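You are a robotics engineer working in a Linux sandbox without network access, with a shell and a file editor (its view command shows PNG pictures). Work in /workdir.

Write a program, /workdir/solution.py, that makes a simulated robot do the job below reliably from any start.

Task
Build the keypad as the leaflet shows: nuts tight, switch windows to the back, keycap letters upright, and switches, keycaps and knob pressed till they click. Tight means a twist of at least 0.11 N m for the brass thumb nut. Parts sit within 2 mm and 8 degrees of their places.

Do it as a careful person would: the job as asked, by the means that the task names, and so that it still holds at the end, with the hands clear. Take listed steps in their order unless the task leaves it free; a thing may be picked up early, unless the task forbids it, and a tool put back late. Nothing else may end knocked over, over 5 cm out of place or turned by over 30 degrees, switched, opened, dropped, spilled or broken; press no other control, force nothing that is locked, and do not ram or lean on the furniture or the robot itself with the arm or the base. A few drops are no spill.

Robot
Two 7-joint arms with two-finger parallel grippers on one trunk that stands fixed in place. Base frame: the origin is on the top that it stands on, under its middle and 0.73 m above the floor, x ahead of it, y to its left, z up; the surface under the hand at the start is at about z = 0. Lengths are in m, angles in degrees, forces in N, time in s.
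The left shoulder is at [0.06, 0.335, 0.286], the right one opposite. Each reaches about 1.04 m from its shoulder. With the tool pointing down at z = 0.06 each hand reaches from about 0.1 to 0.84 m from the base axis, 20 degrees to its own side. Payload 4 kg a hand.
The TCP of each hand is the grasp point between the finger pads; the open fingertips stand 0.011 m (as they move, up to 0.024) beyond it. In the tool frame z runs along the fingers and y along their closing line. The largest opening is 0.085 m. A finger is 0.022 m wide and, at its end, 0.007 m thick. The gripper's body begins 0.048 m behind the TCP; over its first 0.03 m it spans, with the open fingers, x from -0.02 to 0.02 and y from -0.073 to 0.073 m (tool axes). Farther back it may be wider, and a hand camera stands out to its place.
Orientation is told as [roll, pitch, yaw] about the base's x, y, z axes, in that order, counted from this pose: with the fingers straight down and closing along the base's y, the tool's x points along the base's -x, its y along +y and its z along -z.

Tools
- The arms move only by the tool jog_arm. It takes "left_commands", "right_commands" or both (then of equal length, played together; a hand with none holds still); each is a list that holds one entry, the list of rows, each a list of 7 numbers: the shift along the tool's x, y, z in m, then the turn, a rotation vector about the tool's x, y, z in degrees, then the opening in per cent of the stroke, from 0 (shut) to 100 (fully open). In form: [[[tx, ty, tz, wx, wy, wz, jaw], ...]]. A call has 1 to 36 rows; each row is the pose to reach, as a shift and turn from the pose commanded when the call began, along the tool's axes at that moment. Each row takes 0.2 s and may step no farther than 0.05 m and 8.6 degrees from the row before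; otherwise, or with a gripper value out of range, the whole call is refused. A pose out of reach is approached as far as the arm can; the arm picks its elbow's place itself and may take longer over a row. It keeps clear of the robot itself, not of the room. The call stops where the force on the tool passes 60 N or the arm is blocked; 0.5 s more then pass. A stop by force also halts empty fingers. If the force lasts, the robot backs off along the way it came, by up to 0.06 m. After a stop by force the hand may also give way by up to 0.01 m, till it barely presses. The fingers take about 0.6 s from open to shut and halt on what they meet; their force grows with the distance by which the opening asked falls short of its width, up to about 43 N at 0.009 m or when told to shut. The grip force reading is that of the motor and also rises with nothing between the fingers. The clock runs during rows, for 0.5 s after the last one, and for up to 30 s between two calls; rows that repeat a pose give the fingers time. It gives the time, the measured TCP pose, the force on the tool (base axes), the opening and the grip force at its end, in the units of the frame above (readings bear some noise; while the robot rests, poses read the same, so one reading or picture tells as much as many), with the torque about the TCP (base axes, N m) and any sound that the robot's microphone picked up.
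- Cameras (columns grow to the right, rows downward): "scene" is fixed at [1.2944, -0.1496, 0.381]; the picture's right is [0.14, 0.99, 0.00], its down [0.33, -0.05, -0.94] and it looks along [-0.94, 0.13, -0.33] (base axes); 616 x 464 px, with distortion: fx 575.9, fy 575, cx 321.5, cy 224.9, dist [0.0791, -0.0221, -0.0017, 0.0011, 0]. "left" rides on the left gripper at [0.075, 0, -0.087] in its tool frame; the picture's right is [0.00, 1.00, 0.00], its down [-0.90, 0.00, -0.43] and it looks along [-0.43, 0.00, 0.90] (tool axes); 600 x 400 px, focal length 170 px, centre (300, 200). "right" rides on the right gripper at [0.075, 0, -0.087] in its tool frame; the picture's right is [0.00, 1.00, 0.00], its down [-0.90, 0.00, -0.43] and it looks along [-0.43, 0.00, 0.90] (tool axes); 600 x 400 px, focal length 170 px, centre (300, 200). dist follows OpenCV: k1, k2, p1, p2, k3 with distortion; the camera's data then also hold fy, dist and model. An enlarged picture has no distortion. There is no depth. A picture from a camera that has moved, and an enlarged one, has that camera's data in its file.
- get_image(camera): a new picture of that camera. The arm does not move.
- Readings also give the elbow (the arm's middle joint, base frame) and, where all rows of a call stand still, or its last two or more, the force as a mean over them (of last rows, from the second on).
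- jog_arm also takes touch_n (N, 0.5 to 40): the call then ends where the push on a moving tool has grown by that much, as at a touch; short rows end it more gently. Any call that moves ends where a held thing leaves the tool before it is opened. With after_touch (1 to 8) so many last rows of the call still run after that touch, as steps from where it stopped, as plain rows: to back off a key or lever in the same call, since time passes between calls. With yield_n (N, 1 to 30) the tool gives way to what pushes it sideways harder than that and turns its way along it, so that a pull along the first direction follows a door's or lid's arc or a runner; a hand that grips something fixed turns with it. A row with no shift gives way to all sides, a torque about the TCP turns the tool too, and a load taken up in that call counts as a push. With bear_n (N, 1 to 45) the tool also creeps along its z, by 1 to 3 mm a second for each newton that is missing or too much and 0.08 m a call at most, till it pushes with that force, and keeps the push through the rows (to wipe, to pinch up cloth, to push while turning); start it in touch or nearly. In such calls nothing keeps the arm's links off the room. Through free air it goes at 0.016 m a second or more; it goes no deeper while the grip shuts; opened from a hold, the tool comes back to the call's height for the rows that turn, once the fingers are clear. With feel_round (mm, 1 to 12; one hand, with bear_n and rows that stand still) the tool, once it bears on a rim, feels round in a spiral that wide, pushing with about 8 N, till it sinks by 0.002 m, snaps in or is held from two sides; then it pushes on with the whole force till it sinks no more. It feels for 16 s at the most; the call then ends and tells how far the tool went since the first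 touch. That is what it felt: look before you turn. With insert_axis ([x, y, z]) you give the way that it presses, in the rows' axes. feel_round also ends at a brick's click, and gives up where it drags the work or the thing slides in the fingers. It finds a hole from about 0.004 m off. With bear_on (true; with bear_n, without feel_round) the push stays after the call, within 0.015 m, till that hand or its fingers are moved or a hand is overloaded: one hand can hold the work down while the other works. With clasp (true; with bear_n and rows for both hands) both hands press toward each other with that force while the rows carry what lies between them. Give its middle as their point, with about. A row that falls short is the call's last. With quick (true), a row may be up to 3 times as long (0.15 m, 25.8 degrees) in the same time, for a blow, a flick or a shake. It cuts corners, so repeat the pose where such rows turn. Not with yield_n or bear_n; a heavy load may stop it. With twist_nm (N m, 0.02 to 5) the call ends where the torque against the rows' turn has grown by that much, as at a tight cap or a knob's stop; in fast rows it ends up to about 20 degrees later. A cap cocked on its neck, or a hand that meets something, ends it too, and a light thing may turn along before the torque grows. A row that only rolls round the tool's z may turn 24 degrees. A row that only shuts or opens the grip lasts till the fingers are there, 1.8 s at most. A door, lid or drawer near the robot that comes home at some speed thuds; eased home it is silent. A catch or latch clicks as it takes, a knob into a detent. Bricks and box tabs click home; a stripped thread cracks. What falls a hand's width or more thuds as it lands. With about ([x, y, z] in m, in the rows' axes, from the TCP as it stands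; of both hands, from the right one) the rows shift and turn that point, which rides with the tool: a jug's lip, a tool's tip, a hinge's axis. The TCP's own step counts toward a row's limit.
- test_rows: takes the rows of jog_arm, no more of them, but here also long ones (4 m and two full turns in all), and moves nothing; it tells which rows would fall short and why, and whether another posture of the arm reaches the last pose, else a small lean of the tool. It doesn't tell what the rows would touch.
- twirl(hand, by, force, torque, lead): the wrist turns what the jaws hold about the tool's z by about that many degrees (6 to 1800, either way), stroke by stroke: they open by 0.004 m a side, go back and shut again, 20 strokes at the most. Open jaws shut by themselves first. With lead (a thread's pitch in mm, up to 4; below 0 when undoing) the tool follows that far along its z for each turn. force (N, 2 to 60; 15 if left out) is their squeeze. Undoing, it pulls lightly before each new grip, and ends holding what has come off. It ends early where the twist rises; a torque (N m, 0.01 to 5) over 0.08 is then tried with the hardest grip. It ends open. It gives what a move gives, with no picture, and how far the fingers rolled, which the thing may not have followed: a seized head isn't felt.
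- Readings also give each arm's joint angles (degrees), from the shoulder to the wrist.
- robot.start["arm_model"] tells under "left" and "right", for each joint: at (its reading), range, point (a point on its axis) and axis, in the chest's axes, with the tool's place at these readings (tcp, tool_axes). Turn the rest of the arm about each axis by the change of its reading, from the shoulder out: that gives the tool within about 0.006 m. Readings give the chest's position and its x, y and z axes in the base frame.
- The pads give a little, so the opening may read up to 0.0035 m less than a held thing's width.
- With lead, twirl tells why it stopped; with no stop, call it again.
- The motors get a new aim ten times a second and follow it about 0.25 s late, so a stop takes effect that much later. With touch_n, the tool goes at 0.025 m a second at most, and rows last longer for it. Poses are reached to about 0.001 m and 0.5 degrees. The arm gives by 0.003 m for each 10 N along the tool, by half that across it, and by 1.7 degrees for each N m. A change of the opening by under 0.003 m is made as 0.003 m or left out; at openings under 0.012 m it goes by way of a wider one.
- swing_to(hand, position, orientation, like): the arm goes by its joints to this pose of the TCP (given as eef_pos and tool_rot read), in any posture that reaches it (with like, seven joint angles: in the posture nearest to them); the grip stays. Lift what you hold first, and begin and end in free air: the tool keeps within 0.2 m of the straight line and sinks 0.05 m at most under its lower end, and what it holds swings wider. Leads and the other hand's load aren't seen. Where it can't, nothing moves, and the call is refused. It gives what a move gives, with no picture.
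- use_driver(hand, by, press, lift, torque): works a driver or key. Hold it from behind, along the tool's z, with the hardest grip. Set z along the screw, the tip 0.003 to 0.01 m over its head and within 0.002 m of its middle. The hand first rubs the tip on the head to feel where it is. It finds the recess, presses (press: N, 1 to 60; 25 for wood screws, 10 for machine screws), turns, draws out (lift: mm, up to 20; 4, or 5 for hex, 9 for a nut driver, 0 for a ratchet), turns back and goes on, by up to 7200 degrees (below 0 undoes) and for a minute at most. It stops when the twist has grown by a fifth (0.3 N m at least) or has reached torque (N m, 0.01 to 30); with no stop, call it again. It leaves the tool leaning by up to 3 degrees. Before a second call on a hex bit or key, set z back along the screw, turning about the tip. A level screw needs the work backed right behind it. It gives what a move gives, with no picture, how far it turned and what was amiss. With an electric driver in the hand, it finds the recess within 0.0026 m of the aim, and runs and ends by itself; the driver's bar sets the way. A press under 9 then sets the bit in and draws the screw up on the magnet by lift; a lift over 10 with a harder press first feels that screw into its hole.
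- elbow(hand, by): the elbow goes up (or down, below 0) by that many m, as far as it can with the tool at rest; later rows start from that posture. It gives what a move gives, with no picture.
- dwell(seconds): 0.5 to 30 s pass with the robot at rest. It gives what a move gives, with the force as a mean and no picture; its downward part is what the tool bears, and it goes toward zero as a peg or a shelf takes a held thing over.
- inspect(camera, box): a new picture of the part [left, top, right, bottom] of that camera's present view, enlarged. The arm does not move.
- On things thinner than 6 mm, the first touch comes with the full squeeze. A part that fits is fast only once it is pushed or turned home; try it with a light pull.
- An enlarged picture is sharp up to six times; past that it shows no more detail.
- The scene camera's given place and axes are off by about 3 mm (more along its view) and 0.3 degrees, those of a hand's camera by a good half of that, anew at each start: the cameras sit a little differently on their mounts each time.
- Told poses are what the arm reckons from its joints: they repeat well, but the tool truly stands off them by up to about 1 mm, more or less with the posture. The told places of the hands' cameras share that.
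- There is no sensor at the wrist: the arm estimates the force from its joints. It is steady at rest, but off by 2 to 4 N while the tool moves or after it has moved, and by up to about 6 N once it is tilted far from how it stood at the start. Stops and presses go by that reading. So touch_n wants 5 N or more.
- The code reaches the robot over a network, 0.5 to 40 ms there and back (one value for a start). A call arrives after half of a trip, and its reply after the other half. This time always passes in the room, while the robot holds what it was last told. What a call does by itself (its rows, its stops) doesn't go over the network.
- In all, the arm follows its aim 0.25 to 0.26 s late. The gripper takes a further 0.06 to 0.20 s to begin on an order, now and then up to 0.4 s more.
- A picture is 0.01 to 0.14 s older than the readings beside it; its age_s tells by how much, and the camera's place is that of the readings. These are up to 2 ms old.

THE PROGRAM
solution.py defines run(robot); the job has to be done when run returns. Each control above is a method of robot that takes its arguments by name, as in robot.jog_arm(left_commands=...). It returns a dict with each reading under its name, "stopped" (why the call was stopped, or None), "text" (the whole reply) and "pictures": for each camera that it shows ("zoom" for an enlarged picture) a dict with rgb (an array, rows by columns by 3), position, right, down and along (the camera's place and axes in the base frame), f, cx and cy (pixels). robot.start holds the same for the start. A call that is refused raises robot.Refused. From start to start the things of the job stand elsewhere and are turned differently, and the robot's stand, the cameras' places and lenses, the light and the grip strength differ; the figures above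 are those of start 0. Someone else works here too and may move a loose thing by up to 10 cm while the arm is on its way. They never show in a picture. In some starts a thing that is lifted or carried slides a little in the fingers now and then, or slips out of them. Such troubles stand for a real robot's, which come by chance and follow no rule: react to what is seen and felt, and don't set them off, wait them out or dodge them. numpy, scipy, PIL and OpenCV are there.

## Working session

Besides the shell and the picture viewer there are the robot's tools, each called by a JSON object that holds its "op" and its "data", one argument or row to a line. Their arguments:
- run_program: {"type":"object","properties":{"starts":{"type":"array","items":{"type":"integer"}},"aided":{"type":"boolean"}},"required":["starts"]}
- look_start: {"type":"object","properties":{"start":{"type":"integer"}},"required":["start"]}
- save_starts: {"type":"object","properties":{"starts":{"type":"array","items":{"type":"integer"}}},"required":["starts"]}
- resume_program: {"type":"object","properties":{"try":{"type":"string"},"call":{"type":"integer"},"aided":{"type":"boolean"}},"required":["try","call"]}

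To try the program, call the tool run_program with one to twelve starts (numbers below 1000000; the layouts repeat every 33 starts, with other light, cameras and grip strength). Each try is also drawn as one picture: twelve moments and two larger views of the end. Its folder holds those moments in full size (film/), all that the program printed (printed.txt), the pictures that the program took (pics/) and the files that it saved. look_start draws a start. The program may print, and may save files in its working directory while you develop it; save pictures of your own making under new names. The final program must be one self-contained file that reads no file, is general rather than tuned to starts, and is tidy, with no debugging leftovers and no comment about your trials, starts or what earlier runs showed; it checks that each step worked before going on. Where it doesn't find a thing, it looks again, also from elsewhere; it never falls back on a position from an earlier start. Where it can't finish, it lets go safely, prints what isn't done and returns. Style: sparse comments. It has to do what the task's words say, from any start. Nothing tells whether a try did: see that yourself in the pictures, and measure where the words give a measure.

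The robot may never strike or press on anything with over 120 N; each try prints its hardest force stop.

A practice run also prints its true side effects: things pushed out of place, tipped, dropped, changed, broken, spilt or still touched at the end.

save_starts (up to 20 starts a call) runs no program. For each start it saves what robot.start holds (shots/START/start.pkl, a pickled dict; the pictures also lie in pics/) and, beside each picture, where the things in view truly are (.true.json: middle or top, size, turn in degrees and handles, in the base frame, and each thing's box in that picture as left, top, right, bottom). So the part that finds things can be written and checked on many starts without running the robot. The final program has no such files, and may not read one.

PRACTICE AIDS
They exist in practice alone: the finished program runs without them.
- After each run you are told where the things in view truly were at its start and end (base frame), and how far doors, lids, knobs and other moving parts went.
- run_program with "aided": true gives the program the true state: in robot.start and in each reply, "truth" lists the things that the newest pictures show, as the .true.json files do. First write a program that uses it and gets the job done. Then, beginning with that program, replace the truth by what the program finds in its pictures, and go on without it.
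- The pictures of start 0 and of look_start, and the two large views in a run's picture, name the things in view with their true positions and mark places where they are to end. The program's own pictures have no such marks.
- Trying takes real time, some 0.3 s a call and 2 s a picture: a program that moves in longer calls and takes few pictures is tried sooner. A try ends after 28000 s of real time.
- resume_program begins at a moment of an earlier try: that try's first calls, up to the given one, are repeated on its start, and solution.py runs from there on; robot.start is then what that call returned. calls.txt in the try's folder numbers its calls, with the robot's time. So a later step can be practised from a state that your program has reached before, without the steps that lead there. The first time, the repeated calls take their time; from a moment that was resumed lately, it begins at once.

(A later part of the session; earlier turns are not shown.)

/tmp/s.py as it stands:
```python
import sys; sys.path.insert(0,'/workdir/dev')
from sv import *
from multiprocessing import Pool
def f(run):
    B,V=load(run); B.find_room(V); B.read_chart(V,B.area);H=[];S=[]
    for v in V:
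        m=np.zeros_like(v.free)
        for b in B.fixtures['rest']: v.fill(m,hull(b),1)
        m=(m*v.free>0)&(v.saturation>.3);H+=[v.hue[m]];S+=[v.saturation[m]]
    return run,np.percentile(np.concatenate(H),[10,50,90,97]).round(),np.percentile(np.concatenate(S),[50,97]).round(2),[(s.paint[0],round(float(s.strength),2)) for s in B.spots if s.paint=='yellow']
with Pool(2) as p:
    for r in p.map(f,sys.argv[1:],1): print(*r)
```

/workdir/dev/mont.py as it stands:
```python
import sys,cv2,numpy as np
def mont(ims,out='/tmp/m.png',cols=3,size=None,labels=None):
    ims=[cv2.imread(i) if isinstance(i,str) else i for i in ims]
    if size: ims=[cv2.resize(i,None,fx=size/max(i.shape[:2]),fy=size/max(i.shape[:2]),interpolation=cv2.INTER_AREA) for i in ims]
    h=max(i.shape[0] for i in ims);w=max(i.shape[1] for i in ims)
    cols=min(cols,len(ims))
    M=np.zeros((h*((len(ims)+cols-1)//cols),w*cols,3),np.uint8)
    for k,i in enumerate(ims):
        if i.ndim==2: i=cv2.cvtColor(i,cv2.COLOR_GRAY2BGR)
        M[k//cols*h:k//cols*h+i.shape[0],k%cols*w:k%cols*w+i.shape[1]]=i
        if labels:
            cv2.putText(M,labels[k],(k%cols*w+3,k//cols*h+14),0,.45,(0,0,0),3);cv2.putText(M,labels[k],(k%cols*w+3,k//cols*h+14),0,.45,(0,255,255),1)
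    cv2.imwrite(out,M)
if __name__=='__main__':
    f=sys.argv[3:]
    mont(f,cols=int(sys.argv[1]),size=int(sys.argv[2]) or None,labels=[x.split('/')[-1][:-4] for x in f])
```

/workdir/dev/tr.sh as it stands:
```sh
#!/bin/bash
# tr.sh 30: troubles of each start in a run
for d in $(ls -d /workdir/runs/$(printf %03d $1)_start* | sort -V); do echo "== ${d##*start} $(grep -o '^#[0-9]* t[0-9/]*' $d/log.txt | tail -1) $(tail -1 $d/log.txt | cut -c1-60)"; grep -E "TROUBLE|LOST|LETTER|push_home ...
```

```bash
cd /workdir/dev; cat src/60_build.py
```

```text
# ---------------------------------------------------------------- the assembly

SEATED = 2.3 * MM
CLICK = ("snap", "click")
TRIES = 30


class Builder(Handler):
    def sight_keypad(self, arm, views, without=None):
        """Measures anew where the keypad stands, as this arm reckons it; gives its shape."""
        shape, screens = Shape(0), []
        for part in self.parts:
            if part.done and part is not without:
                shape.join(part.detail, part.seat[:3, 3])
                if part.kind == "plate":
                    shape.above(BASE_TOP + 3)
            elif part.mounted:
                screens += [(part.shape, shift(z=z) @ part.at) for z in (0, part.proud)]
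        shape.done()
        for view in views if arm.load else ():
            for box in placed(view.tool @ arm.hold, arm.load.bulk, MM):
                view.cover(hull(box))
        near = [shift(x * MM, y * MM) for x, y in ((0, 0), (0, 2), (0, -2), (2, 0), (-2, 0))]
        far = [nudged(np.eye(4), np.radians([0, 0, 0, 0, 0, -yaw]), np.array([*stud, 0]) * MM)
               for yaw in (2, 4, 6) for stud in STUDS] + [shift(x * MM, y * MM) for x in (4, -4) for y in (4, -4)]
        best = 0, None
        for k, start in enumerate(near + far):
            if best[0] < (0.85 if k < len(near) else 0.75):
                best = max(best, fit(shape, self.base.at, views, (3, 3, 0.01, 0.01, 0.01, 2), 2 * MM, screens=screens,
                                     start=self.base.at @ start)[::-1], key=first)
        self.base.known = best[0] > 0.5
        if not self.base.known:
            raise Trouble("the keypad is not where it was")
        self.set_keypad(best[1])
        return shape

    def set_keypad(self, T):
        for part in self.parts:
            if part.mounted:
                part.at = None if T is None else T @ part.seat

    def find_keypad(self):
        top, T = [part for part in self.parts[:3] if part.mounted][-1], self.base.at
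        self.set_keypad(None)
        top.at, top.known = T @ top.seat, False
        try:
            self.find(top)
            T, self.base.known = flat(*top.at[:2, 3], 0, heading(top.at)), True
        finally:
            self.set_keypad(T)

    def seat_views(self, arm, part):
        return [arm.look(apply(self.base.at, point), zoom) for point, zoom in ((part.seat[:3, 3], 5), (0.02 * Z, 3))]

    def side_views(self, arm):
        """Pictures of the keypad from both sides, past the long part in the hand."""
        start = arm.aim
        for y in (0.055, -0.045):
            for x in (0, 0.03, -0.03):
                T = pose(self.base.at[:3, :3] @ (x, y, 0)) @ start
                joints = arm.follow(arm.joints, T)
                if arm.leeway(joints).min() > 1 and clearance(arm.bulk(joints), self.obstacles()) > 0.006:
                    arm.move(T)
                    break
            yield from (arm.look(apply(self.base.at, np.array([*stud, 20]) * MM), 4) for stud in STUDS)

    def height(self, arm, part):
        """How far a mounted part is seen to stand over its seat."""
        views = self.seat_views(arm, part)
        screens = [(self.sight_keypad(arm, views, part), self.base.at)]
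        fits = [fit(part.detail, shift(z=z) @ part.at, views, (0.2, 1, 2, 0.5, 0.5, 2), 1.5 * MM, arm.tool[:3, :3], screens)
                for z in np.linspace(0, part.proud, 3)]
        T, agreement = max(fits, key=itemgetter(1))
        if agreement < 0.4:
            raise part.missing(part.at)
        return (T - part.at)[2, 3]

    def line_up(self, arm, seat):
        """The tool pose that puts the held part on a seat, from fresh pictures of both."""
        views = self.seat_views(arm, arm.load) if arm.load.small else list(self.side_views(arm))
        self.sight_keypad(arm, views)
        arm.move(shift(z=0.025) @ self.base.at @ seat @ inv(arm.hold))
        self.check_hold(arm)
        return self.base.at @ seat @ inv(arm.hold)

    def lower(self, arm, goal):
        """Lets the held part down, rubbing it round if it rides on a rim. Gives the last reply, or None if it stays up."""
        part, top, rubbing = arm.load, 0.023, []
        for radius, slack in np.array([(1, 1), (1.7, 1.3), (2.4, 1.5), (0, 1.7)]) * MM:
            reply = arm.jog(rubbing + [shift(z=z) @ goal for z in np.linspace(top, part.proud - 2.5 * MM, 12)], touch_n=15)
            height = (arm.tool - goal)[2, 3]
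            if height < part.proud + slack:
                return reply
            above, top = (height - MM, height - 2 * MM) if part.small else (0.018, 0.011)
            rubbing = [shift(r * np.cos(6 * a), r * np.sin(6 * a), z) @ goal @ turn(Z, 500 * r * np.sin(4 * a))
                       for a, z in np.linspace((0, above), (np.pi, top), 24) for r in [radius * np.sin(a)]]
            arm.move(rubbing[0] if radius else UP @ goal, 0.008)
        return None

    def mount(self, arm):
        """Puts the held part on its seat, or aside if the grip won't do."""
        part = arm.load
        for _ in range(3):
            stance = self.seating(arm, part, inv(arm.hold), arm.width)
            if not stance:
                return self.put_aside(arm)
            self.tried.append(stance.at @ stance.grip)
            self.approach(arm, UP @ stance.at @ stance.grip, stance.joints)
            goal = self.line_up(arm, inv(self.base.at) @ stance.at)
            if apart(arm.aim, goal)[1] > 7:
                arm.move(shift(z=0.02) @ arm.aim)
            elif reply := self.lower(arm, goal):
                break
        else:
            raise Trouble(f"the {part.name} does not go in")
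        clicked = bool(part.proud) and part.kind != "nut" and (heard(reply, *CLICK) or self.press(arm))
        # Some push is kept till the fingers are open, so that they don't pull the part back out.
        arm.move(shift(z=(arm.tool - goal)[2, 3] - 1.5 * MM) @ goal, 0.002)
        self.let_go(arm, self.base.at @ part.seat, MM if part.small else PLAY)
        part.mounted = True
        part.done = clicked or self.height(arm, part) < SEATED and not part.proud

    def press(self, arm):
        """Pushes down ever harder; tells whether something clicked."""
        for _ in range(9):
            if heard(arm.move(shift(z=-3.5 * MM) @ arm.aim, 0.002), *CLICK):
                return True
            if arm.read("contact_force")[2] > 46:
                break
        return False

    def poking(self, part, arms, points, leans):
        """How shut fingers can stand on a part at one of some points, or None."""
        tools = np.array([turn(Z, bearing) @ turn(Y, lean) @ turn(Z, yaw) @ DOWN @ shift(z=-fingertip(0))
                          for lean in leans for bearing in range(0, 360 if lean else 1, 45) for yaw in SQUARE])
        tools[:, 2, 3] += 0.6 * MM - lowest(placed(tools, hand_bulk(2 * MM)))
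        grips = np.concatenate([pose(point) @ tools for point in points])
        return self.cheapest(part, arms, part.at[None], grips, np.zeros(len(grips)), 10 * (1 + grips[:, 2, 2]), MM)

    def poke(self, stance, height):
        arm, tool = stance.arm, stance.at @ stance.grip
        arm.grip(0)
        self.approach(arm, UP @ tool, stance.joints)
        arm.move(shift(z=height) @ tool, 0.005, touch_n=15)

    def push_home(self, part):
        """Tells by touch whether a part is down on its seat; a push fit is pressed first."""
        self.free_hands()
        top = part.shape.solids[0][0][:, 2].max() if part.kind == "board" else 2 * part.shape.half[2]
        stance = self.poking(part, self.arms, [(0.04 * (not part.small), 0.012 * (not part.small), top)], [0])
        if not stance:
            raise Trouble(f"no hand can press the {part.name}")
        arm, tool = stance.arm, stance.at @ stance.grip
        self.poke(stance, -3 * MM)
        clicked = bool(part.proud) and part.kind != "nut" and self.press(arm)
        height = (arm.tool - tool)[2, 3] + 0.6 * MM
        arm.move(UP @ tool, 0.008)
        return clicked or abs(height) < (SEATED if part.kind == "nut" else 1.5 * MM)

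    def turning(self, nut, choices=1, margin=0.02):
        """A stance to turn the nut in, half a stroke, and a stance in which the other hand bars the keypad's way."""
        yaws, width, end = np.arange(0, 360, 15), nut.widths[0], np.sign(nut.seat[0, 3])
        options, obstacles = [], self.obstacles(nut)
        grips = np.array([shift(z=0.006 + fingertip(width)) @ turn(Z, yaw) @ DOWN for yaw in yaws])
        tools, hand = np.array([nut.at @ grips, UP @ nut.at @ grips]), hand_bulk(width + 2 * PLAY, width)
        free = [clearance(placed(T, hand), obstacles) > 2 * MM for T in tools.swapaxes(0, 1)]
        room = np.min(np.where(free, 90, np.minimum(np.abs(wrap(yaws[:, None] - yaws)), 90)), 1) - 15
        for arm, most in itertools.product(self.arms, (75, 45)):
            cost, joints = arm.reach(*tools)
            half = np.minimum(np.minimum(room, most), arm.leeway(joints)[:, 6] - 25)
            cost += np.where(half < 45, np.inf, -half / 10 - 2 * end * grips[:, 0, 0]) + self.staleness(tools[0], 0.01)
            options += [((rank, cost[k]), Stance(cost[k], arm, nut.at, grips[k], width, PLAY, joints[k]), half[k])
                        for rank, k in enumerate(np.argsort(cost)[:2 * choices:2]) if cost[k] < np.inf]
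        beside = [end * np.array([-x, y, 0]) * MM + 4 * MM * Z for x in (72, 40) for y in (41, 47)]
        for _, stance, half in sorted(options, key=first):
            swept = stance.arm.bulk(stance.joints + np.outer(np.linspace(-half, half, 7), np.eye(7)[6]), hand)
            if clearance(stance.arm.bulk(stance.joints, []), obstacles) < 0.01:
                continue
            self.fixtures["hand"] = joined(placed(np.array([np.eye(4), UP]), swept, margin))
            barring = self.poking(self.base, [self.other(stance.arm)], beside, (15, 30, 45))
            del self.fixtures["hand"]
            if barring:
                return stance, half, barring
        return None

    def screw(self, nut):
        """Runs a nut down and tightens it; tells whether it is tight and on the plate."""
        plan = self.turning(nut, 3) or self.turning(nut, 8, 0.012)
        if not plan:
            raise Trouble(f"no hand can turn the {nut.name}")
        (_, arm, _, grip, width, play, joints), half, barring = plan
        self.poke(barring, 4 * MM)
        barring.arm.busy = True
        arm.grip(width + 2 * play)
        self.approach(arm, UP @ nut.at @ grip, joints)
        to_go = 360 * (min(self.height(arm, nut) - 0.5 * MM, nut.proud) / PITCH - 0.25)
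        arm.roll(-half)
        arm.move(nut.at @ grip @ turn(Z, -half), 0.005, touch_n=15)
        tight = False
        while not tight and to_go > -1500:
            before = nut.at
            if to_go > 0:
                arm.spin(2 * half, width - 5 * MM)
            else:
                tight = arm.tighten(2 * half)
            to_go -= half * (4 if to_go > 0 else 2)
            self.sight_keypad(arm, self.seat_views(arm, nut))
            if apart(before, nut.at)[1] > 2:
                to_go = min(to_go, 0)
            arm.move(nut.at @ grip @ turn(Z, -half))
        arm.move(UP @ arm.aim)
        return tight and (self.height(arm, nut) < SEATED or self.push_home(nut))

    def workable(self, T):
        """Whether the hands could do every step with the base at this pose."""
        kept = [part.at for part in self.parts], self.fixtures
        self.fixtures = {name: placed(np.eye(4), boxes, 5 * MM * (name not in ("block", "rest")))
                         for name, boxes in self.fixtures.items()}
        self.base.at, fine = T, True
        for part in self.parts[1:]:
            fine = fine and any(self.seating(arm, part, part.grips[k], part.widths[k])
                                for k in np.flatnonzero(part.straight & (part.costs < 2.5)) for arm in self.arms)
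            part.at = T @ part.seat
            if fine and part.kind == "nut":
                plan = self.turning(part)
                fine = plan and max(stance.joints[0] for stance in plan[::2]) < 115
        for part, at in zip(self.parts, kept[0]):
            part.at = at
        self.fixtures = kept[1]
        return bool(fine)

    def advance(self, part):
        """Takes the next step with a part."""
        self.free_hands()
        if "block" not in self.fixtures:
            self.survey()
        if self.base.mounted and not self.base.known:
            self.find_keypad()
        if part.mounted and part.kind == "nut":
            part.done = self.screw(part)
        elif part.mounted:
            part.mounted = part.done = self.push_home(part)
            if not part.done:
                self.forget(part)
        elif part is self.base:
            self.find(part)
            part.mounted = part.done = part.tries > TRIES / 2 or self.workable(part.at)
            if not part.done:
                self.put_aside(self.pick(part), self.workable)
        else:
            self.find(part)
            self.mount(self.pick(part))

    def free_hands(self):
        """Draws the hands back from the work and from each other, and lays down what they hold."""
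        for arm in sorted(self.arms, key=lambda arm: arm.busy):
            if arm.busy or clearance(arm.bulk(arm.joints), self.obstacles()) < 0.008:
                if not arm.load and arm.opening > arm.asked + 2 * MM:
                    arm.grip(arm.opening + PLAY)
                arm.move(UP @ arm.aim if arm.load or arm.busy else arm.aim @ BACK, 0.008)
            arm.busy, other = False, self.other(arm)
            if other.busy:
                self.park(arm, placed(UP @ UP, other.bulk(other.joints)))
        for arm in self.arms:
            if arm.load:
                self.put_aside(arm)

    def next_part(self):
        """The first part that still needs work. A push fit beside which a pop was heard does so anew."""
        pressed = [part for part in self.parts[:4:-1] if part.mounted]
        for arm in self.arms:
            if arm.popped_at is not None and pressed:
                min(pressed, key=lambda part: norm((part.at[:3, 3] - arm.popped_at)[:2]).round(4)).done = False
            arm.popped_at = None
        waiting = [part for part in self.parts if not part.done and not (part.mounted and part.tries >= TRIES)]
        return waiting[0] if waiting and waiting[0].tries < TRIES else None

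    def attempt(self, step, *arguments):
        try:
            step(*arguments)
        except (Trouble, self.robot.Refused, ValueError, cv2.error) as trouble:
            print(trouble)

    def withdraw(self, arm):
        if arm.load:
            arm.move(shift(z=-arm.aim[2, 3]) @ arm.aim, 0.005, touch_n=10)
            self.let_go(arm, arm.tool @ arm.hold, PLAY)
        self.park(arm, bulk(3000, 3000, (0, 100)))

    def build(self):
        while part := self.next_part():
            part.tries += 1
            if part.tries == 1:
                self.tried = []
            self.attempt(self.advance, part)

    def finish(self):
        self.attempt(self.free_hands)
        for arm in sorted(self.arms, key=lambda arm: not arm.load):
            self.attempt(self.withdraw, arm)
        undone = [part.name for part in self.parts if not part.done]
        print(f"Not done: {', '.join(undone)}." if undone else "The keypad is built.")


def run(robot):
    builder = Builder(robot)
    try:
        builder.build()
    finally:
        builder.finish()
```

{"op": "run_program", "data": {
  "starts": [48,98,126,116,102,120,121,124,125,81]
}}

```text
start 48: the program ran to its end; ended at 1110 s after 712 calls; force stops 0; side effects: none; picture: runs/033_start48/film.png
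truly, at the start (base frame, m): keypad base middle [0.289, -0.106, 0.016], turned 0.0 degrees; keypad circuit board middle [0.125, 0.167, 0.01], turned 131.0 degrees; switch plate middle [0.337, 0.091, 0.019], turned -89.0 degrees; brass thumb nut middle [0.16, 0.195, 0.006], turned 66.0 degrees; yellow key switch middle [0.353, -0.445, 0.009], turned -147.0 degrees; red key switch middle [0.254, -0.218, 0.009], turned 171.0 degrees; green key switch middle [0.328, -0.36, 0.009], turned 82.0 degrees; blue key switch middle [0.403, 0.014, 0.009], turned -126.0 degrees; purple key switch middle [0.324, -0.301, 0.009], turned -169.0 degrees; red keycap middle [0.345, -0.186, 0.005], turned 71.0 degrees; green keycap middle [0.135, -0.091, 0.005], turned -111.0 degrees; blue keycap middle [0.189, -0.359, 0.019], turned 49.0 degrees; volume knob middle [0.357, 0.231, 0.008], turned 3.0 degrees; keypad leaflet middle [0.547, -0.222, 0.133], turned -94.0 degrees; board rest middle [0.295, 0.103, 0.008], turned -89.0 degrees; black parts block middle [0.237, -0.365, 0.007], turned -83.0 degrees
truly, at the end (base frame, m): keypad base middle [0.291, -0.109, 0.016], turned -7.0 degrees; keypad circuit board middle [0.291, -0.109, 0.024], turned -7.0 degrees; switch plate middle [0.291, -0.109, 0.018], turned -7.0 degrees; brass thumb nut middle [0.215, -0.091, 0.027], turned 22.0 degrees; brass thumb nut middle [0.369, -0.111, 0.027], turned 143.0 degrees; yellow key switch middle [0.291, -0.119, 0.022], turned -7.0 degrees; red key switch middle [0.294, -0.1, 0.022], turned -7.0 degrees; green key switch middle [0.273, -0.117, 0.022], turned -7.0 degrees; blue key switch middle [0.31, -0.121, 0.022], turned -7.0 degrees; purple key switch middle [0.342, -0.125, 0.022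], turned -7.0 degrees; yellow keycap middle [0.291, -0.119, 0.033], turned -7.0 degrees; red keycap middle [0.294, -0.1, 0.033], turned -7.0 degrees; green keycap middle [0.273, -0.117, 0.033], turned -8.0 degrees; blue keycap middle [0.31, -0.121, 0.033], turned -7.0 degrees; purple keycap middle [0.342, -0.125, 0.033], turned -7.0 degrees; volume knob middle [0.245, -0.103, 0.031], turned -51.0 degrees
NOT DONE []

start 98: the program ran to its end; ended at 1368 s after 930 calls; force stops 0; side effects: none; picture: runs/033_start98/film.png
truly, at the start (base frame, m): keypad base middle [0.209, 0.087, 0.016], turned 120.0 degrees; keypad circuit board middle [0.154, 0.406, 0.01], turned -90.0 degrees; switch plate middle [0.371, 0.266, 0.019], turned -80.0 degrees; brass thumb nut middle [0.182, 0.216, 0.006], turned 26.0 degrees; brass thumb nut middle [0.061, 0.075, 0.006], turned 114.0 degrees; yellow key switch middle [0.105, -0.05, 0.009], turned 172.0 degrees; red key switch middle [0.154, -0.27, 0.009], turned 81.0 degrees; green key switch middle [0.289, -0.44, 0.009], turned -124.0 degrees; blue key switch middle [0.393, -0.098, 0.009], turned 131.0 degrees; purple key switch middle [0.334, -0.133, 0.009], turned 101.0 degrees; yellow keycap middle [0.068, -0.041, 0.005], turned 102.0 degrees; red keycap middle [0.346, -0.094, 0.005], turned -48.0 degrees; green keycap middle [0.412, -0.264, 0.005], turned 174.0 degrees; blue keycap middle [0.188, -0.033, 0.005], turned -18.0 degrees; purple keycap middle [0.121, -0.199, 0.005], turned 72.0 degrees; volume knob middle [0.335, -0.043, 0.008], turned -8.0 degrees
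truly, at the end (base frame, m): keypad base middle [0.299, 0.077, 0.016], turned 154.0 degrees; keypad circuit board middle [0.3, 0.077, 0.024], turned 154.0 degrees; switch plate middle [0.299, 0.077, 0.018], turned 154.0 degrees; brass thumb nut middle [0.366, 0.036, 0.027], turned -39.0 degrees; brass thumb nut middle [0.226, 0.105, 0.027], turned 179.0 degrees; blue key switch middle [0.284, 0.095, 0.022], turned 154.0 degrees; purple key switch middle [0.256, 0.109, 0.022], turned 154.0 degrees; yellow keycap middle [0.301, 0.087, 0.033], turned 154.0 degrees; red keycap middle [0.293, 0.07, 0.033], turned 154.0 degrees; green keycap middle [0.319, 0.078, 0.033], turned 154.0 degrees; blue keycap middle [0.284, 0.095, 0.033], turned 154.0 degrees; purple keycap middle [0.256, 0.109, 0.033], turned 154.0 degrees; volume knob middle [0.341, 0.057, 0.031], turned 7.0 degrees; keypad leaflet middle [0.55, 0.008, 0.133], turned -91.0 degrees; black parts block middle [0.255, -0.25, 0.007], turned -90.0 degrees; board rest middle [0.327, 0.271, 0.008], turned -80.0 degrees
NOT DONE []

start 126: the program ran to its end; ended at 1065 s after 731 calls; force stops 0; side effects: none; picture: runs/033_start126/film.png
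truly, at the start (base frame, m): keypad base middle [0.363, -0.242, 0.016], turned -146.0 degrees; keypad circuit board middle [0.164, -0.046, 0.023], turned -22.0 degrees; switch plate middle [0.16, 0.082, 0.019], turned 0.0 degrees; brass thumb nut middle [0.295, -0.042, 0.006], turned 23.0 degrees; brass thumb nut middle [0.151, 0.145, 0.006], turned -2.0 degrees; yellow key switch middle [0.72, 0.098, 0.009], turned 159.0 degrees; red key switch middle [0.805, 0.039, 0.009], turned 111.0 degrees; green key switch middle [0.524, -0.066, 0.009], turned -152.0 degrees; blue key switch middle [0.578, -0.095, 0.009], turned -67.0 degrees; purple key switch middle [0.455, 0.08, 0.009], turned 53.0 degrees; yellow keycap middle [0.882, -0.048, 0.005], turned -168.0 degrees; red keycap middle [0.414, 0.09, 0.005], turned 137.0 degrees; green keycap middle [0.728, 0.148, 0.005], turned 88.0 degrees; blue keycap middle [0.457, -0.012, 0.005], turned 113.0 degrees; purple keycap middle [0.777, -0.033, 0.005], turned 80.0 degrees; volume knob middle [0.043, 0.138, 0.008], turned -111.0 degrees
truly, at the end (base frame, m): keypad base middle [0.374, -0.117, 0.016], turned -168.0 degrees; keypad circuit board middle [0.374, -0.117, 0.024], turned -168.0 degrees; switch plate middle [0.374, -0.118, 0.018], turned -168.0 degrees; brass thumb nut middle [0.299, -0.142, 0.027], turned 9.0 degrees; brass thumb nut middle [0.452, -0.109, 0.027], turned -99.0 degrees; red key switch middle [0.374, -0.127, 0.022], turned -168.0 degrees; green key switch middle [0.389, -0.105, 0.022], turned -168.0 degrees; blue key switch middle [0.351, -0.113, 0.022], turned -168.0 degrees; purple key switch middle [0.32, -0.119, 0.022], turned -168.0 degrees; yellow keycap middle [0.37, -0.109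, 0.033], turned -168.0 degrees; red keycap middle [0.374, -0.127, 0.033], turned -168.0 degrees; green keycap middle [0.389, -0.105, 0.033], turned -168.0 degrees; blue keycap middle [0.351, -0.113, 0.033], turned -168.0 degrees; purple keycap middle [0.32, -0.119, 0.033], turned -168.0 degrees; volume knob middle [0.419, -0.107, 0.031], turned 75.0 degrees; keypad leaflet middle [0.458, 0.265, 0.133], turned -7.0 degrees
NOT DONE []

start 116: the program ran to its end; ended at 1144 s after 786 calls; force stops 0; side effects: none; picture: runs/033_start116/film.png
truly, at the start (base frame, m): keypad base middle [0.319, 0.108, 0.016], turned -25.0 degrees; keypad circuit board middle [0.186, 0.427, 0.01], turned 80.0 degrees; switch plate middle [0.413, 0.282, 0.019], turned -97.0 degrees; brass thumb nut middle [0.252, 0.199, 0.006], turned -156.0 degrees; brass thumb nut middle [0.455, 0.412, 0.006], turned -177.0 degrees; yellow key switch middle [0.282, -0.376, 0.009], turned 100.0 degrees; red key switch middle [0.317, -0.025, 0.009], turned 61.0 degrees; green key switch middle [0.248, -0.082, 0.007], turned 89.0 degrees; blue key switch middle [0.369, -0.24, 0.009], turned -24.0 degrees; purple key switch middle [0.388, -0.187, 0.009], turned 101.0 degrees; yellow keycap middle [0.457, -0.031, 0.005], turned -169.0 degrees; red keycap middle [0.451, 0.136, 0.005], turned 11.0 degrees; green keycap middle [0.198, 0.196, 0.005], turned -152.0 degrees; blue keycap middle [0.438, -0.216, 0.005], turned -111.0 degrees; purple keycap middle [0.343, -0.142, 0.019], turned -100.0 degrees; volume knob middle [0.003, 0.226, 0.008], turned -74.0 degrees
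truly, at the end (base frame, m): keypad base middle [0.321, 0.113, 0.016], turned -34.0 degrees; keypad circuit board middle [0.321, 0.113, 0.024], turned -34.0 degrees; switch plate middle [0.322, 0.113, 0.018], turned -34.0 degrees; brass thumb nut middle [0.39, 0.076, 0.027], turned 165.0 degrees; brass thumb nut middle [0.262, 0.164, 0.027], turned 0.0 degrees; yellow keycap middle [0.318, 0.104, 0.033], turned -34.0 degrees; red keycap middle [0.329, 0.12, 0.033], turned -34.0 degrees; green keycap middle [0.302, 0.115, 0.033], turned -34.0 degrees; blue keycap middle [0.334, 0.093, 0.033], turned -34.0 degrees; purple keycap middle [0.36, 0.075, 0.033], turned -35.0 degrees; volume knob middle [0.284, 0.139, 0.031], turned 175.0 degrees; black parts block middle [0.305, -0.2, 0.007], turned -90.0 degrees; keypad leaflet middle [0.597, 0.06, 0.133], turned -90.0 degrees
NOT DONE []

start 102: the program ran to its end; ended at 658 s after 417 calls; force stops 0; side effects: none; picture: runs/033_start102/film.png
truly, at the start (base frame, m): keypad base middle [0.098, 0.133, 0.016], turned -105.0 degrees; keypad circuit board middle [0.252, 0.178, 0.022], turned -69.0 degrees; switch plate middle [0.361, 0.245, 0.019], turned -73.0 degrees; brass thumb nut middle [0.311, 0.411, 0.006], turned -110.0 degrees; brass thumb nut middle [0.343, 0.113, 0.006], turned -43.0 degrees; yellow key switch middle [0.418, -0.384, 0.009], turned 125.0 degrees; red key switch middle [0.397, -0.275, 0.009], turned -41.0 degrees; green key switch middle [0.371, -0.042, 0.009], turned 2.0 degrees; blue key switch middle [0.246, -0.401, 0.009], turned 92.0 degrees; purple key switch middle [0.461, 0.063, 0.009], turned -169.0 degrees; yellow keycap middle [0.161, -0.077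, 0.005], turned -175.0 degrees; red keycap middle [0.365, -0.08, 0.005], turned 161.0 degrees; green keycap middle [0.182, -0.188, 0.005], turned -50.0 degrees; blue keycap middle [0.383, 0.088, 0.005], turned -53.0 degrees; purple keycap middle [0.316, -0.057, 0.005], turned -71.0 degrees; volume knob middle [0.108, 0.268, 0.008], turned 82.0 degrees
truly, at the end (base frame, m): keypad base middle [0.205, 0.052, 0.016], turned 136.0 degrees; keypad circuit board middle [0.205, 0.052, 0.024], turned 136.0 degrees; switch plate middle [0.206, 0.052, 0.018], turned 136.0 degrees; brass thumb nut middle [0.144, 0.1, 0.027], turned 158.0 degrees; brass thumb nut middle [0.256, -0.008, 0.027], turned -53.0 degrees; yellow key switch middle [0.418, -0.384, 0.009], turned 125.0 degrees; red key switch middle [0.397, -0.275, 0.009], turned -41.0 degrees; green key switch middle [0.371, -0.042, 0.009], turned 2.0 degrees; blue key switch middle [0.246, -0.401, 0.009], turned 92.0 degrees; purple key switch middle [0.461, 0.063, 0.009], turned -169.0 degrees; yellow keycap middle [0.161, -0.077, 0.005], turned -175.0 degrees; red keycap middle [0.365, -0.08, 0.005], turned 161.0 degrees; green keycap middle [0.182, -0.188, 0.005], turned -50.0 degrees; blue keycap middle [0.383, 0.088, 0.005], turned -53.0 degrees; purple keycap middle [0.316, -0.057, 0.005], turned -71.0 degrees; volume knob middle [0.108, 0.268, 0.008], turned 82.0 degrees
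NOT DONE ['green switch', 'yellow switch']

start 120: the program ran to its end; ended at 1425 s after 988 calls; force stops 0; side effects: none; picture: runs/033_start120/film.png
truly, at the start (base frame, m): keypad base middle [0.257, -0.138, 0.016], turned -9.0 degrees; keypad circuit board middle [0.183, 0.178, 0.024], turned 103.0 degrees; switch plate middle [0.312, 0.163, 0.019], turned -75.0 degrees; brass thumb nut middle [0.315, -0.069, 0.006], turned -118.0 degrees; brass thumb nut middle [0.28, 0.008, 0.006], turned -146.0 degrees; yellow key switch middle [0.321, -0.452, 0.009], turned -49.0 degrees; red key switch middle [0.38, -0.407, 0.009], turned 97.0 degrees; green key switch middle [0.243, -0.508, 0.009], turned -29.0 degrees; blue key switch middle [0.329, -0.258, 0.009], turned 171.0 degrees; purple key switch middle [0.091, -0.094, 0.009], turned 94.0 degrees; yellow keycap middle [0.152, -0.268, 0.005], turned 16.0 degrees; red keycap middle [0.112, -0.055, 0.005], turned 77.0 degrees; green keycap middle [0.386, -0.257, 0.005], turned -152.0 degrees; blue keycap middle [0.229, -0.28, 0.019], turned 28.0 degrees; purple keycap middle [0.263, -0.367, 0.019], turned -131.0 degrees; volume knob middle [0.22, 0.013, 0.008], turned -124.0 degrees
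truly, at the end (base frame, m): keypad base middle [0.263, -0.14, 0.016], turned -14.0 degrees; keypad circuit board middle [0.263, -0.14, 0.024], turned -14.0 degrees; switch plate middle [0.263, -0.14, 0.018], turned -14.0 degrees; brass thumb nut middle [0.341, -0.151, 0.027], turned -157.0 degrees; brass thumb nut middle [0.189, -0.113, 0.027], turned 152.0 degrees; yellow key switch middle [0.263, -0.149, 0.022], turned -14.0 degrees; red key switch middle [0.268, -0.131, 0.022], turned -13.0 degrees; blue key switch middle [0.281, -0.154, 0.022], turned -14.0 degrees; yellow keycap middle [0.263, -0.149, 0.033], turned -14.0 degrees; red keycap middle [0.268, -0.131, 0.033], turned -14.0 degrees; green keycap middle [0.244, -0.145, 0.033], turned -14.0 degrees; blue keycap middle [0.281, -0.154, 0.033], turned -14.0 degrees; purple keycap middle [0.312, -0.161, 0.033], turned -13.0 degrees; volume knob middle [0.218, -0.129, 0.031], turned -112.0 degrees; board rest middle [0.268, 0.165, 0.008], turned -74.0 degrees; black parts block middle [0.25, -0.354, 0.007], turned -89.0 degrees
NOT DONE []

start 121: the program ran to its end; ended at 1057 s after 764 calls; force stops 0; side effects: none; picture: runs/033_start121/film.png
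truly, at the start (base frame, m): keypad base middle [0.613, 0.01, 0.016], turned -179.0 degrees; keypad circuit board middle [0.88, 0.145, 0.01], turned 14.0 degrees; switch plate middle [0.812, -0.038, 0.019], turned 160.0 degrees; brass thumb nut middle [0.785, -0.122, 0.006], turned -162.0 degrees; brass thumb nut middle [0.688, -0.114, 0.006], turned 56.0 degrees; yellow key switch middle [0.633, -0.132, 0.009], turned 171.0 degrees; red key switch middle [0.256, -0.115, 0.009], turned 123.0 degrees; green key switch middle [0.494, 0.097, 0.009], turned 35.0 degrees; blue key switch middle [0.371, -0.078, 0.009], turned -99.0 degrees; purple key switch middle [0.621, -0.051, 0.009], turned 133.0 degrees; yellow keycap middle [0.534, -0.13, 0.005], turned 58.0 degrees; red keycap middle [0.693, -0.055, 0.005], turned -75.0 degrees; green keycap middle [0.371, 0.134, 0.005], turned -53.0 degrees; blue keycap middle [0.285, 0.004, 0.019], turned 166.0 degrees; purple keycap middle [0.32, -0.097, 0.005], turned 11.0 degrees; volume knob middle [0.716, 0.093, 0.008], turned 99.0 degrees
truly, at the end (base frame, m): keypad base middle [0.29, 0.184, 0.016], turned -127.0 degrees; keypad circuit board middle [0.29, 0.184, 0.024], turned -126.0 degrees; switch plate middle [0.29, 0.184, 0.018], turned -127.0 degrees; brass thumb nut middle [0.343, 0.242, 0.027], turned -116.0 degrees; brass thumb nut middle [0.25, 0.117, 0.027], turned 133.0 degrees; yellow key switch middle [0.281, 0.188, 0.022], turned -127.0 degrees; red key switch middle [0.297, 0.177, 0.022], turned -127.0 degrees; green key switch middle [0.293, 0.204, 0.022], turned -127.0 degrees; blue key switch middle [0.27, 0.173, 0.022], turned -127.0 degrees; purple key switch middle [0.251, 0.147, 0.022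], turned -127.0 degrees; yellow keycap middle [0.281, 0.188, 0.033], turned -127.0 degrees; red keycap middle [0.297, 0.177, 0.033], turned -127.0 degrees; green keycap middle [0.293, 0.204, 0.033], turned -126.0 degrees; blue keycap middle [0.27, 0.173, 0.033], turned -127.0 degrees; purple keycap middle [0.251, 0.147, 0.033], turned -127.0 degrees; volume knob middle [0.317, 0.221, 0.031], turned -131.0 degrees
NOT DONE []

start 124: the program ran to its end; ended at 1196 s after 802 calls; force stops 0; side effects: none; picture: runs/033_start124/film.png
truly, at the start (base frame, m): keypad base middle [0.23, 0.271, 0.016], turned -151.0 degrees; keypad circuit board middle [0.113, 0.591, 0.01], turned 91.0 degrees; switch plate middle [0.286, 0.488, 0.019], turned -78.0 degrees; brass thumb nut middle [0.406, 0.481, 0.006], turned -86.0 degrees; brass thumb nut middle [0.433, 0.325, 0.006], turned 134.0 degrees; yellow key switch middle [0.2, 0.092, 0.009], turned -176.0 degrees; red key switch middle [0.387, 0.018, 0.009], turned 129.0 degrees; green key switch middle [0.358, 0.13, 0.009], turned -103.0 degrees; blue key switch middle [0.374, -0.047, 0.009], turned 60.0 degrees; purple key switch middle [0.184, 0.027, 0.009], turned -25.0 degrees; yellow keycap middle [0.457, 0.225, 0.005], turned -37.0 degrees; red keycap middle [0.431, 0.164, 0.005], turned -107.0 degrees; green keycap middle [0.115, 0.066, 0.005], turned 42.0 degrees; blue keycap middle [0.296, 0.131, 0.019], turned -60.0 degrees; purple keycap middle [0.451, 0.052, 0.005], turned 165.0 degrees; volume knob middle [0.049, 0.626, 0.008], turned -25.0 degrees
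truly, at the end (base frame, m): keypad base middle [0.473, -0.074, 0.016], turned -129.0 degrees; keypad circuit board middle [0.474, -0.074, 0.024], turned -129.0 degrees; switch plate middle [0.474, -0.074, 0.018], turned -129.0 degrees; brass thumb nut middle [0.529, -0.019, 0.027], turned 122.0 degrees; brass thumb nut middle [0.43, -0.14, 0.027], turned 8.0 degrees; yellow key switch middle [0.465, -0.07, 0.022], turned -129.0 degrees; red key switch middle [0.48, -0.082, 0.022], turned -129.0 degrees; green key switch middle [0.477, -0.055, 0.022], turned -129.0 degrees; blue key switch middle [0.453, -0.084, 0.022], turned -129.0 degrees; purple key switch middle [0.433, -0.109, 0.022], turned -129.0 degrees; yellow keycap middle [0.465, -0.07, 0.033], turned -129.0 degrees; red keycap middle [0.48, -0.082, 0.033], turned -129.0 degrees; green keycap middle [0.477, -0.055, 0.033], turned -129.0 degrees; blue keycap middle [0.453, -0.084, 0.033], turned -129.0 degrees; purple keycap middle [0.433, -0.109, 0.033], turned -129.0 degrees; volume knob middle [0.503, -0.038, 0.031], turned -111.0 degrees
NOT DONE []

start 125: the program ran to its end; ended at 1093 s after 732 calls; force stops 0; side effects: none; picture: runs/033_start125/film.png
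truly, at the start (base frame, m): keypad base middle [0.231, -0.013, 0.016], turned -34.0 degrees; keypad circuit board middle [0.142, 0.175, 0.01], turned 25.0 degrees; switch plate middle [0.351, 0.192, 0.019], turned -102.0 degrees; brass thumb nut middle [0.219, 0.356, 0.006], turned -1.0 degrees; brass thumb nut middle [0.458, 0.221, 0.006], turned -180.0 degrees; yellow key switch middle [0.369, 0.073, 0.009], turned 96.0 degrees; red key switch middle [0.42, -0.319, 0.009], turned 77.0 degrees; green key switch middle [0.4, -0.007, 0.009], turned -19.0 degrees; blue key switch middle [0.268, -0.115, 0.008], turned -174.0 degrees; purple key switch middle [0.267, -0.442, 0.009], turned 103.0 degrees; red keycap middle [0.428, -0.24, 0.005], turned 111.0 degrees; green keycap middle [0.361, -0.404, 0.005], turned -98.0 degrees; blue keycap middle [0.207, -0.192, 0.005], turned 10.0 degrees; purple keycap middle [0.283, -0.217, 0.019], turned 129.0 degrees; volume knob middle [0.188, 0.312, 0.008], turned 169.0 degrees; keypad leaflet middle [0.582, -0.071, 0.133], turned -86.0 degrees
truly, at the end (base frame, m): keypad base middle [0.229, -0.016, 0.016], turned -36.0 degrees; keypad circuit board middle [0.229, -0.016, 0.024], turned -36.0 degrees; switch plate middle [0.229, -0.016, 0.018], turned -36.0 degrees; brass thumb nut middle [0.297, -0.055, 0.031], turned -9.0 degrees; brass thumb nut middle [0.171, 0.036, 0.027], turned 113.0 degrees; yellow key switch middle [0.226, -0.025, 0.022], turned -36.0 degrees; red key switch middle [0.237, -0.009, 0.022], turned -36.0 degrees; green key switch middle [0.21, -0.014, 0.022], turned -36.0 degrees; blue key switch middle [0.241, -0.036, 0.022], turned -36.0 degrees; purple key switch middle [0.267, -0.054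, 0.022], turned -36.0 degrees; yellow keycap middle [0.226, -0.025, 0.033], turned -36.0 degrees; red keycap middle [0.237, -0.009, 0.033], turned -36.0 degrees; green keycap middle [0.21, -0.014, 0.033], turned -36.0 degrees; blue keycap middle [0.241, -0.036, 0.033], turned -36.0 degrees; purple keycap middle [0.267, -0.054, 0.033], turned -36.0 degrees; volume knob middle [0.192, 0.011, 0.031], turned -163.0 degrees
NOT DONE ['right nut']

start 81: the program ran to its end; ended at 1015 s after 677 calls; force stops 0; side effects: none; picture: runs/033_start81/film.png
truly, at the start (base frame, m): keypad base middle [0.289, -0.106, 0.016], turned 0.0 degrees; keypad circuit board middle [0.125, 0.167, 0.01], turned 131.0 degrees; switch plate middle [0.337, 0.091, 0.019], turned -89.0 degrees; brass thumb nut middle [0.16, 0.195, 0.006], turned 66.0 degrees; brass thumb nut middle [0.089, -0.123, 0.006], turned 95.0 degrees; yellow key switch middle [0.353, -0.445, 0.009], turned -147.0 degrees; red key switch middle [0.254, -0.218, 0.009], turned 171.0 degrees; green key switch middle [0.328, -0.36, 0.009], turned 82.0 degrees; blue key switch middle [0.403, 0.014, 0.009], turned -126.0 degrees; purple key switch middle [0.324, -0.301, 0.009], turned -169.0 degrees; yellow keycap middle [0.076, -0.25, 0.005], turned 24.0 degrees; red keycap middle [0.345, -0.186, 0.005], turned 71.0 degrees; green keycap middle [0.135, -0.091, 0.005], turned -111.0 degrees; blue keycap middle [0.189, -0.359, 0.019], turned 49.0 degrees; volume knob middle [0.357, 0.231, 0.008], turned 3.0 degrees; keypad leaflet middle [0.547, -0.222, 0.133], turned -94.0 degrees
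truly, at the end (base frame, m): keypad base middle [0.283, -0.109, 0.016], turned -5.0 degrees; keypad circuit board middle [0.283, -0.109, 0.024], turned -5.0 degrees; switch plate middle [0.283, -0.109, 0.018], turned -5.0 degrees; brass thumb nut middle [0.206, -0.095, 0.027], turned 20.0 degrees; brass thumb nut middle [0.361, -0.107, 0.027], turned 157.0 degrees; yellow key switch middle [0.284, -0.119, 0.022], turned -5.0 degrees; red key switch middle [0.286, -0.1, 0.022], turned -5.0 degrees; green key switch middle [0.265, -0.117, 0.022], turned -4.0 degrees; blue key switch middle [0.303, -0.12, 0.022], turned -5.0 degrees; purple key switch middle [0.335, -0.123, 0.022], turned -5.0 degrees; yellow keycap middle [0.284, -0.119, 0.033], turned -5.0 degrees; red keycap middle [0.286, -0.1, 0.033], turned -5.0 degrees; green keycap middle [0.265, -0.117, 0.033], turned -5.0 degrees; blue keycap middle [0.303, -0.12, 0.033], turned -5.0 degrees; purple keycap middle [0.335, -0.123, 0.033], turned -5.0 degrees; volume knob middle [0.237, -0.105, 0.031], turned -50.0 degrees
NOT DONE []
```

```bash
cd /workdir/dev; (OMP_NUM_THREADS=1 python3 - 33_48 33_98 33_126 33_116 33_102 33_120 33_121 33_124 33_125 33_81 < cs.py > /dev/null 2>&1 &); bash tr.sh 33 | cut -c1-170; tail -15 ../runs/033_start102/log.txt
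```

```text
== 48 #707 t1102/1743 The keypad is built.
#167 left nut : the left nut sits badly in the fingers
#576 LETTER DIFFERS blue keycap
#580 LETTER DIFFERS blue keycap
== 81 #672 t1006/1406 The keypad is built.
== 98 #925 t1360/1931 The keypad is built.
#472 green switch : the green switch is not where it should be
#769 LETTER DIFFERS yellow keycap
#783 LETTER DIFFERS yellow keycap
== 102 #414 t620/1343 Not done: green switch, yellow switch, blue switch, red swit
#148 LOST in swing_to w42.1 z83 True
#148 plate : the plate is not where it should be
#414 green switch : the right arm can't make way
#414 green switch : the right arm can't make way
#414 green switch : the right arm can't make way
#414 green switch : the right arm can't make way
#414 green switch : the right arm can't make way
#414 green switch : the right arm can't make way
== 116 #781 t1136/1538 The keypad is built.
#76 board : the board is not where it should be
#121 t131/147 height ?TypeError("unsupported operand type(s) for /: 'Trouble' and 'float'") !! the board is no
#121 board : the board is not where it should be
#758 knob : the right arm has no free way
== 120 #983 t1415/1887 The keypad is built.
#70 board : no hand can take the board
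#139 t142/148 height ?TypeError("unsupported operand type(s) for /: 'Trouble' and 'float'") !! the board is no
#139 board : the board is not where it should be
#591 LOST in jog_arm w0.0 z79 False
#591 blue switch : the blue switch is not where it should be
#960 knob : the knob is not where it should be
== 121 #759 t1050/1701 The keypad is built.
#111 LOST in swing_to w0.0 z69 True
#111 board : the board is not where it should be
#414 LOST in swing_to w0.0 z82 True
#414 green switch : the green switch is not where it should be
#687 LOST in swing_to w0.0 z81 True
#687 red keycap : the red keycap is not where it should be
== 124 #797 t1188/1982 The keypad is built.
#646 LETTER DIFFERS yellow keycap
== 125 #727 t1084/1478 Not done: right nut.
#344 right nut : the right arm has no free way
#345 right nut : the right arm has no free way
#346 right nut : the right arm has no free way
#347 right nut : the right arm has no free way
#348 right nut : the right arm has no free way
#349 right nut : the right arm has no free way
#350 right nut : the right arm has no free way
#351 right nut : the right arm has no free way
== 126 #726 t1056/1662 The keypad is built.
#414 TROUBLE green switch : the right arm can't make way
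#414 TROUBLE green switch : the right arm can't make way
#414 TROUBLE green switch : the right arm can't make way
#414 TROUBLE green switch : the right arm can't make way
#414 TROUBLE green switch : the right arm can't make way
#414 TROUBLE green switch : the right arm can't make way
#414 TROUBLE green switch : the right arm can't make way
#414 TROUBLE green switch : the right arm can't make way
#414 TROUBLE green switch : the right arm can't make way
#414 TROUBLE green switch : the right arm can't make way
#414 TROUBLE green switch : the right arm can't make way
#414 TROUBLE green switch : the right arm can't make way
#414 TROUBLE green switch : the right arm can't make way
#414 TROUBLE  : the right arm can't make way
Not done: green switch, yellow switch, blue switch, red switch, purple switch, green keycap, yellow keycap, blue keycap, red keycap, purple keycap, knob.
```

```bash
cd /workdir/dev; grep -n "" ../runs/033_start102/log.txt | grep -v "can't make way" | tail -22 | cut -c1-200; python3 rp.py 33_102 405 417 | cut -c1-220; echo; cat reg.py; cat case.py | head -0
```

```text
80:#339 t471/838 sight_keypad [205.3  53.6  -0. ] y135 t0 ag0.89 d[0.1 0.3 0. ] r[ 0. -0. -0.]  
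81:#344 t480/852 sight_keypad [205.1  53.8  -0. ] y135 t0 ag0.84 d[-0.2  0.2  0. ] r[ 0.  -0.  -0.2]  
82:#349 t490/867 sight_keypad [205.1  53.8  -0. ] y135 t0 ag0.89 d[-0.  0.  0.] r[ 0. -0.  0.]  
83:#354 t498/880 sight_keypad [205.3  53.7  -0. ] y135 t0 ag0.89 d[ 0.2 -0.2  0. ] r[ 0. -0. -0.]  
84:#359 t507/895 sight_keypad [205.1  53.3  -0. ] y135 t0 ag0.88 d[-0.2 -0.4  0. ] r[ 0.  -0.   0.1]  
85:#364 t516/912 sight_keypad [205.1  53.2  -0. ] y135 t0 ag0.87 d[-0. -0.  0.] r[ 0. -0.  0.]  
86:#369 t525/928 sight_keypad [204.8  53.3  -0. ] y135 t0 ag0.89 d[-0.3  0.1  0. ] r[ 0.  -0.   0.1]  
87:#374 t534/944 sight_keypad [204.8  53.   -0. ] y135 t0 ag0.89 d[ 0.  -0.2  0. ] r[ 0.  -0.   0.1]  
88:#379 t543/960 sight_keypad [204.7  53.1  -0. ] y135 t0 ag0.87 d[-0.1  0.   0. ] r[ 0. -0. -0.]  
89:#382   twirl ['fingers rolled: 90.0', 'strokes: 2']
90:#385 t554/982 sight_keypad [204.3  52.9  -0. ] y135 t0 ag0.87 d[-0.4 -0.2  0. ] r[ 0. -0. -0.]  
91:#388   twirl ['fingers rolled: 90.0', 'strokes: 2']
92:#391 t564/1000 sight_keypad [204.1  52.8  -0. ] y135 t0 ag0.89 d[-0.1 -0.1  0. ] r[ 0.  -0.   0.1]  
93:#394   twirl ['fingers rolled: 90.0', 'strokes: 2']
94:#397 t575/1020 sight_keypad [204.1  52.5  -0. ] y135 t0 ag0.85 d[-0.  -0.2  0. ] r[ 0. -0.  0.]  
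95:#400   twirl ['fingers rolled: 90.0', 'strokes: 4']
96:#403 t603/1149 sight_keypad [203.1  51.   -0. ] y134 t0 ag0.87 d[-1.  -1.6  0. ] r[ 0.  -0.  -1.5]  
97:#406   twirl ['fingers rolled: 22.0', 'strokes: 2', 'stopped: the twist at the wrist rose to the torque asked for']
98:#409 t618/1313 sight_keypad [202.9  50.5  -0. ] y134 t0 ag0.87 d[-0.2 -0.5  0. ] r[ 0.  -0.   0.2]  
99:#414 t620/1343 sight_keypad [203.   50.2  -0. ] y134 t0 ag0.85 d[ 0.1 -0.3  0. ] r[ 0. -0. -0.]  
100:#414 t620/1343 height right nut 0.16 ag0.89 d[-0.  -0.1 -2. ] r[-0.  -0.1  0.4]  
132:Not done: green switch, yellow switch, blue switch, red switch, purple switch, green keycap, yellow keycap, blue keycap, red keycap, purple keycap, knob.
405 twirl r 615.9  by=90.0 lead=0.8 torque=0.2 -> [142.7 101.7  50.8] F [0.7, 1.2, 1.1] T -0.03 w24.4 fingers rolled: 22.0 strokes: 2 stopped: the twist at the wrist rose to the torque asked for
406 jog_a r 616.9 [0.0, 0.0, 0.0, -27.2, 24.2] -> [143.4 101.   50.6] F [-0.2, 1.9, -0.8] T -0.02 w24.4
407 jog_a r 617.6 [0.0, 0.0, 0.0, 0.0, 24.2] -> [143.4 101.2  50.7] F [-0.3, 2.2, -0.4] T 0.01 w24.4
408 449_zoom.png r | 409 450_zoom.png r | 410 jog_a r 618.5 [-0.6, -0.3, -0.3, -0.2, 24.2] -> [143.4 101.2  50.7] F [-0.3, 2.2, -0.3] T -0.01 w24.4
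411 jog_a r 619.6 [-0.0, -0.0, -45.0, 0.0, 24.2] -> [143.5 101.4  96.6] F [0.4, 0.9, 0.3] T -0.16 w24.4
412 jog_a r 620.4 [0.0, 0.0, 0.0, 0.0, 24.2] -> [143.3 101.4  96.1] F [0.4, 0.8, 0.2] T -0.18 w24.4
413 454_zoom.png r | 414 455_zoom.png r | 415 swing l 652.2 [ 25.  22. -24. 105.  11.  49. 104.] -> [372.   25.7 195.7] F [-0.4, -0.2, -0.1] T 0.06 w0.0
416 swing l 654.5 [-3.  8. -3. 98.  0. 74. 90.] -> [420.7 329.4 306.9] F [1.1, -0.4, -0.4] T -0.09 w0.0
417 swing r 658.0 [-1.  8. -1. 98.  0. 74. 54.] -> [ 421.  -328.9  306.2] F [1.5, 2.3, 0.9] T -0.12 w24.4

"""regression on archived cases: python3 - runs name... < reg.py"""
from cs import *
def dd(A,B): return None if A is None or B is None else np.round(np.array(apart(A,B))*[1e3,1],1)
def f(c):
    B,a=setup(c);p=partof(c)
    try: r=getattr(B,c['name'])(*a)
    except Trouble as e: r=str(e)
    except StopIteration: return tag(c)+' views'
    o=B.result;n=c['name'];head='%s %s %s'%(tag(c),n,p and p.name)
    if isinstance(r,str)!=isinstance(o,str): return '%s old %s new %s'%(head,o if isinstance(o,str) else 'ok',r if isinstance(r,str) else 'ok')
    if isinstance(r,str): return
    if n=='identify':
        if not r and not o: return
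        if not r or not o: return '%s old %s new %s'%(head,o and o[0].name,r and r[0].name)
        d=dd(r[1],o[1]);d[1]*=len(r[0].twins)==1
        if r[0] is not o[0] or d[0]>1 or d[1]>3: return '%s %s %s %s'%(head,o[0].name,r[0].name,d)
    if n=='locate' and (dd(r,o) is None or dd(r,o)[0]>.5): return '%s %s %s'%(head,dd(r,o),r is not None)
    if n=='review' and (dd(p.at,c['after'][KIT.index(p)])>[.7,3]).any(): return '%s %s'%(head,dd(p.at,c['after'][KIT.index(p)]))
    if n=='check_hold':
        d=dd(a[0].hold,c['holds'][B.arms.index(a[0])])
        if d[0]>.4 or d[1]>2: return '%s %s'%(head,d)
    if n=='sight_keypad':
        A,O=B.base.at,c['after'][0];d=np.round([norm((A-O)[:2,3])*1e3,heading(A)-heading(O)],1)
        if d[0]>.6 or abs(d[1])>.4: return '%s %s'%(head,d)
    if n=='height' and abs(r-o)>.0005: return '%s old %.1f new %.1f'%(head,o*1e3,r*1e3)
for n in sys.argv[2:]:
    C=[c for c in cases(n,sys.argv[1]) if os.path.exists(folder(c['run'])+'/jpg') and (not os.environ.get('K') or n=='identify' and any(os.environ['K'] in KIT[v].name for _,v in c['args'][1][0][1]) or partof(c) and os.environ['K'] in partof(c).name)];print(n,len(C))
    for l in pmap(f,C):
        if l: print('  ',l)
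```

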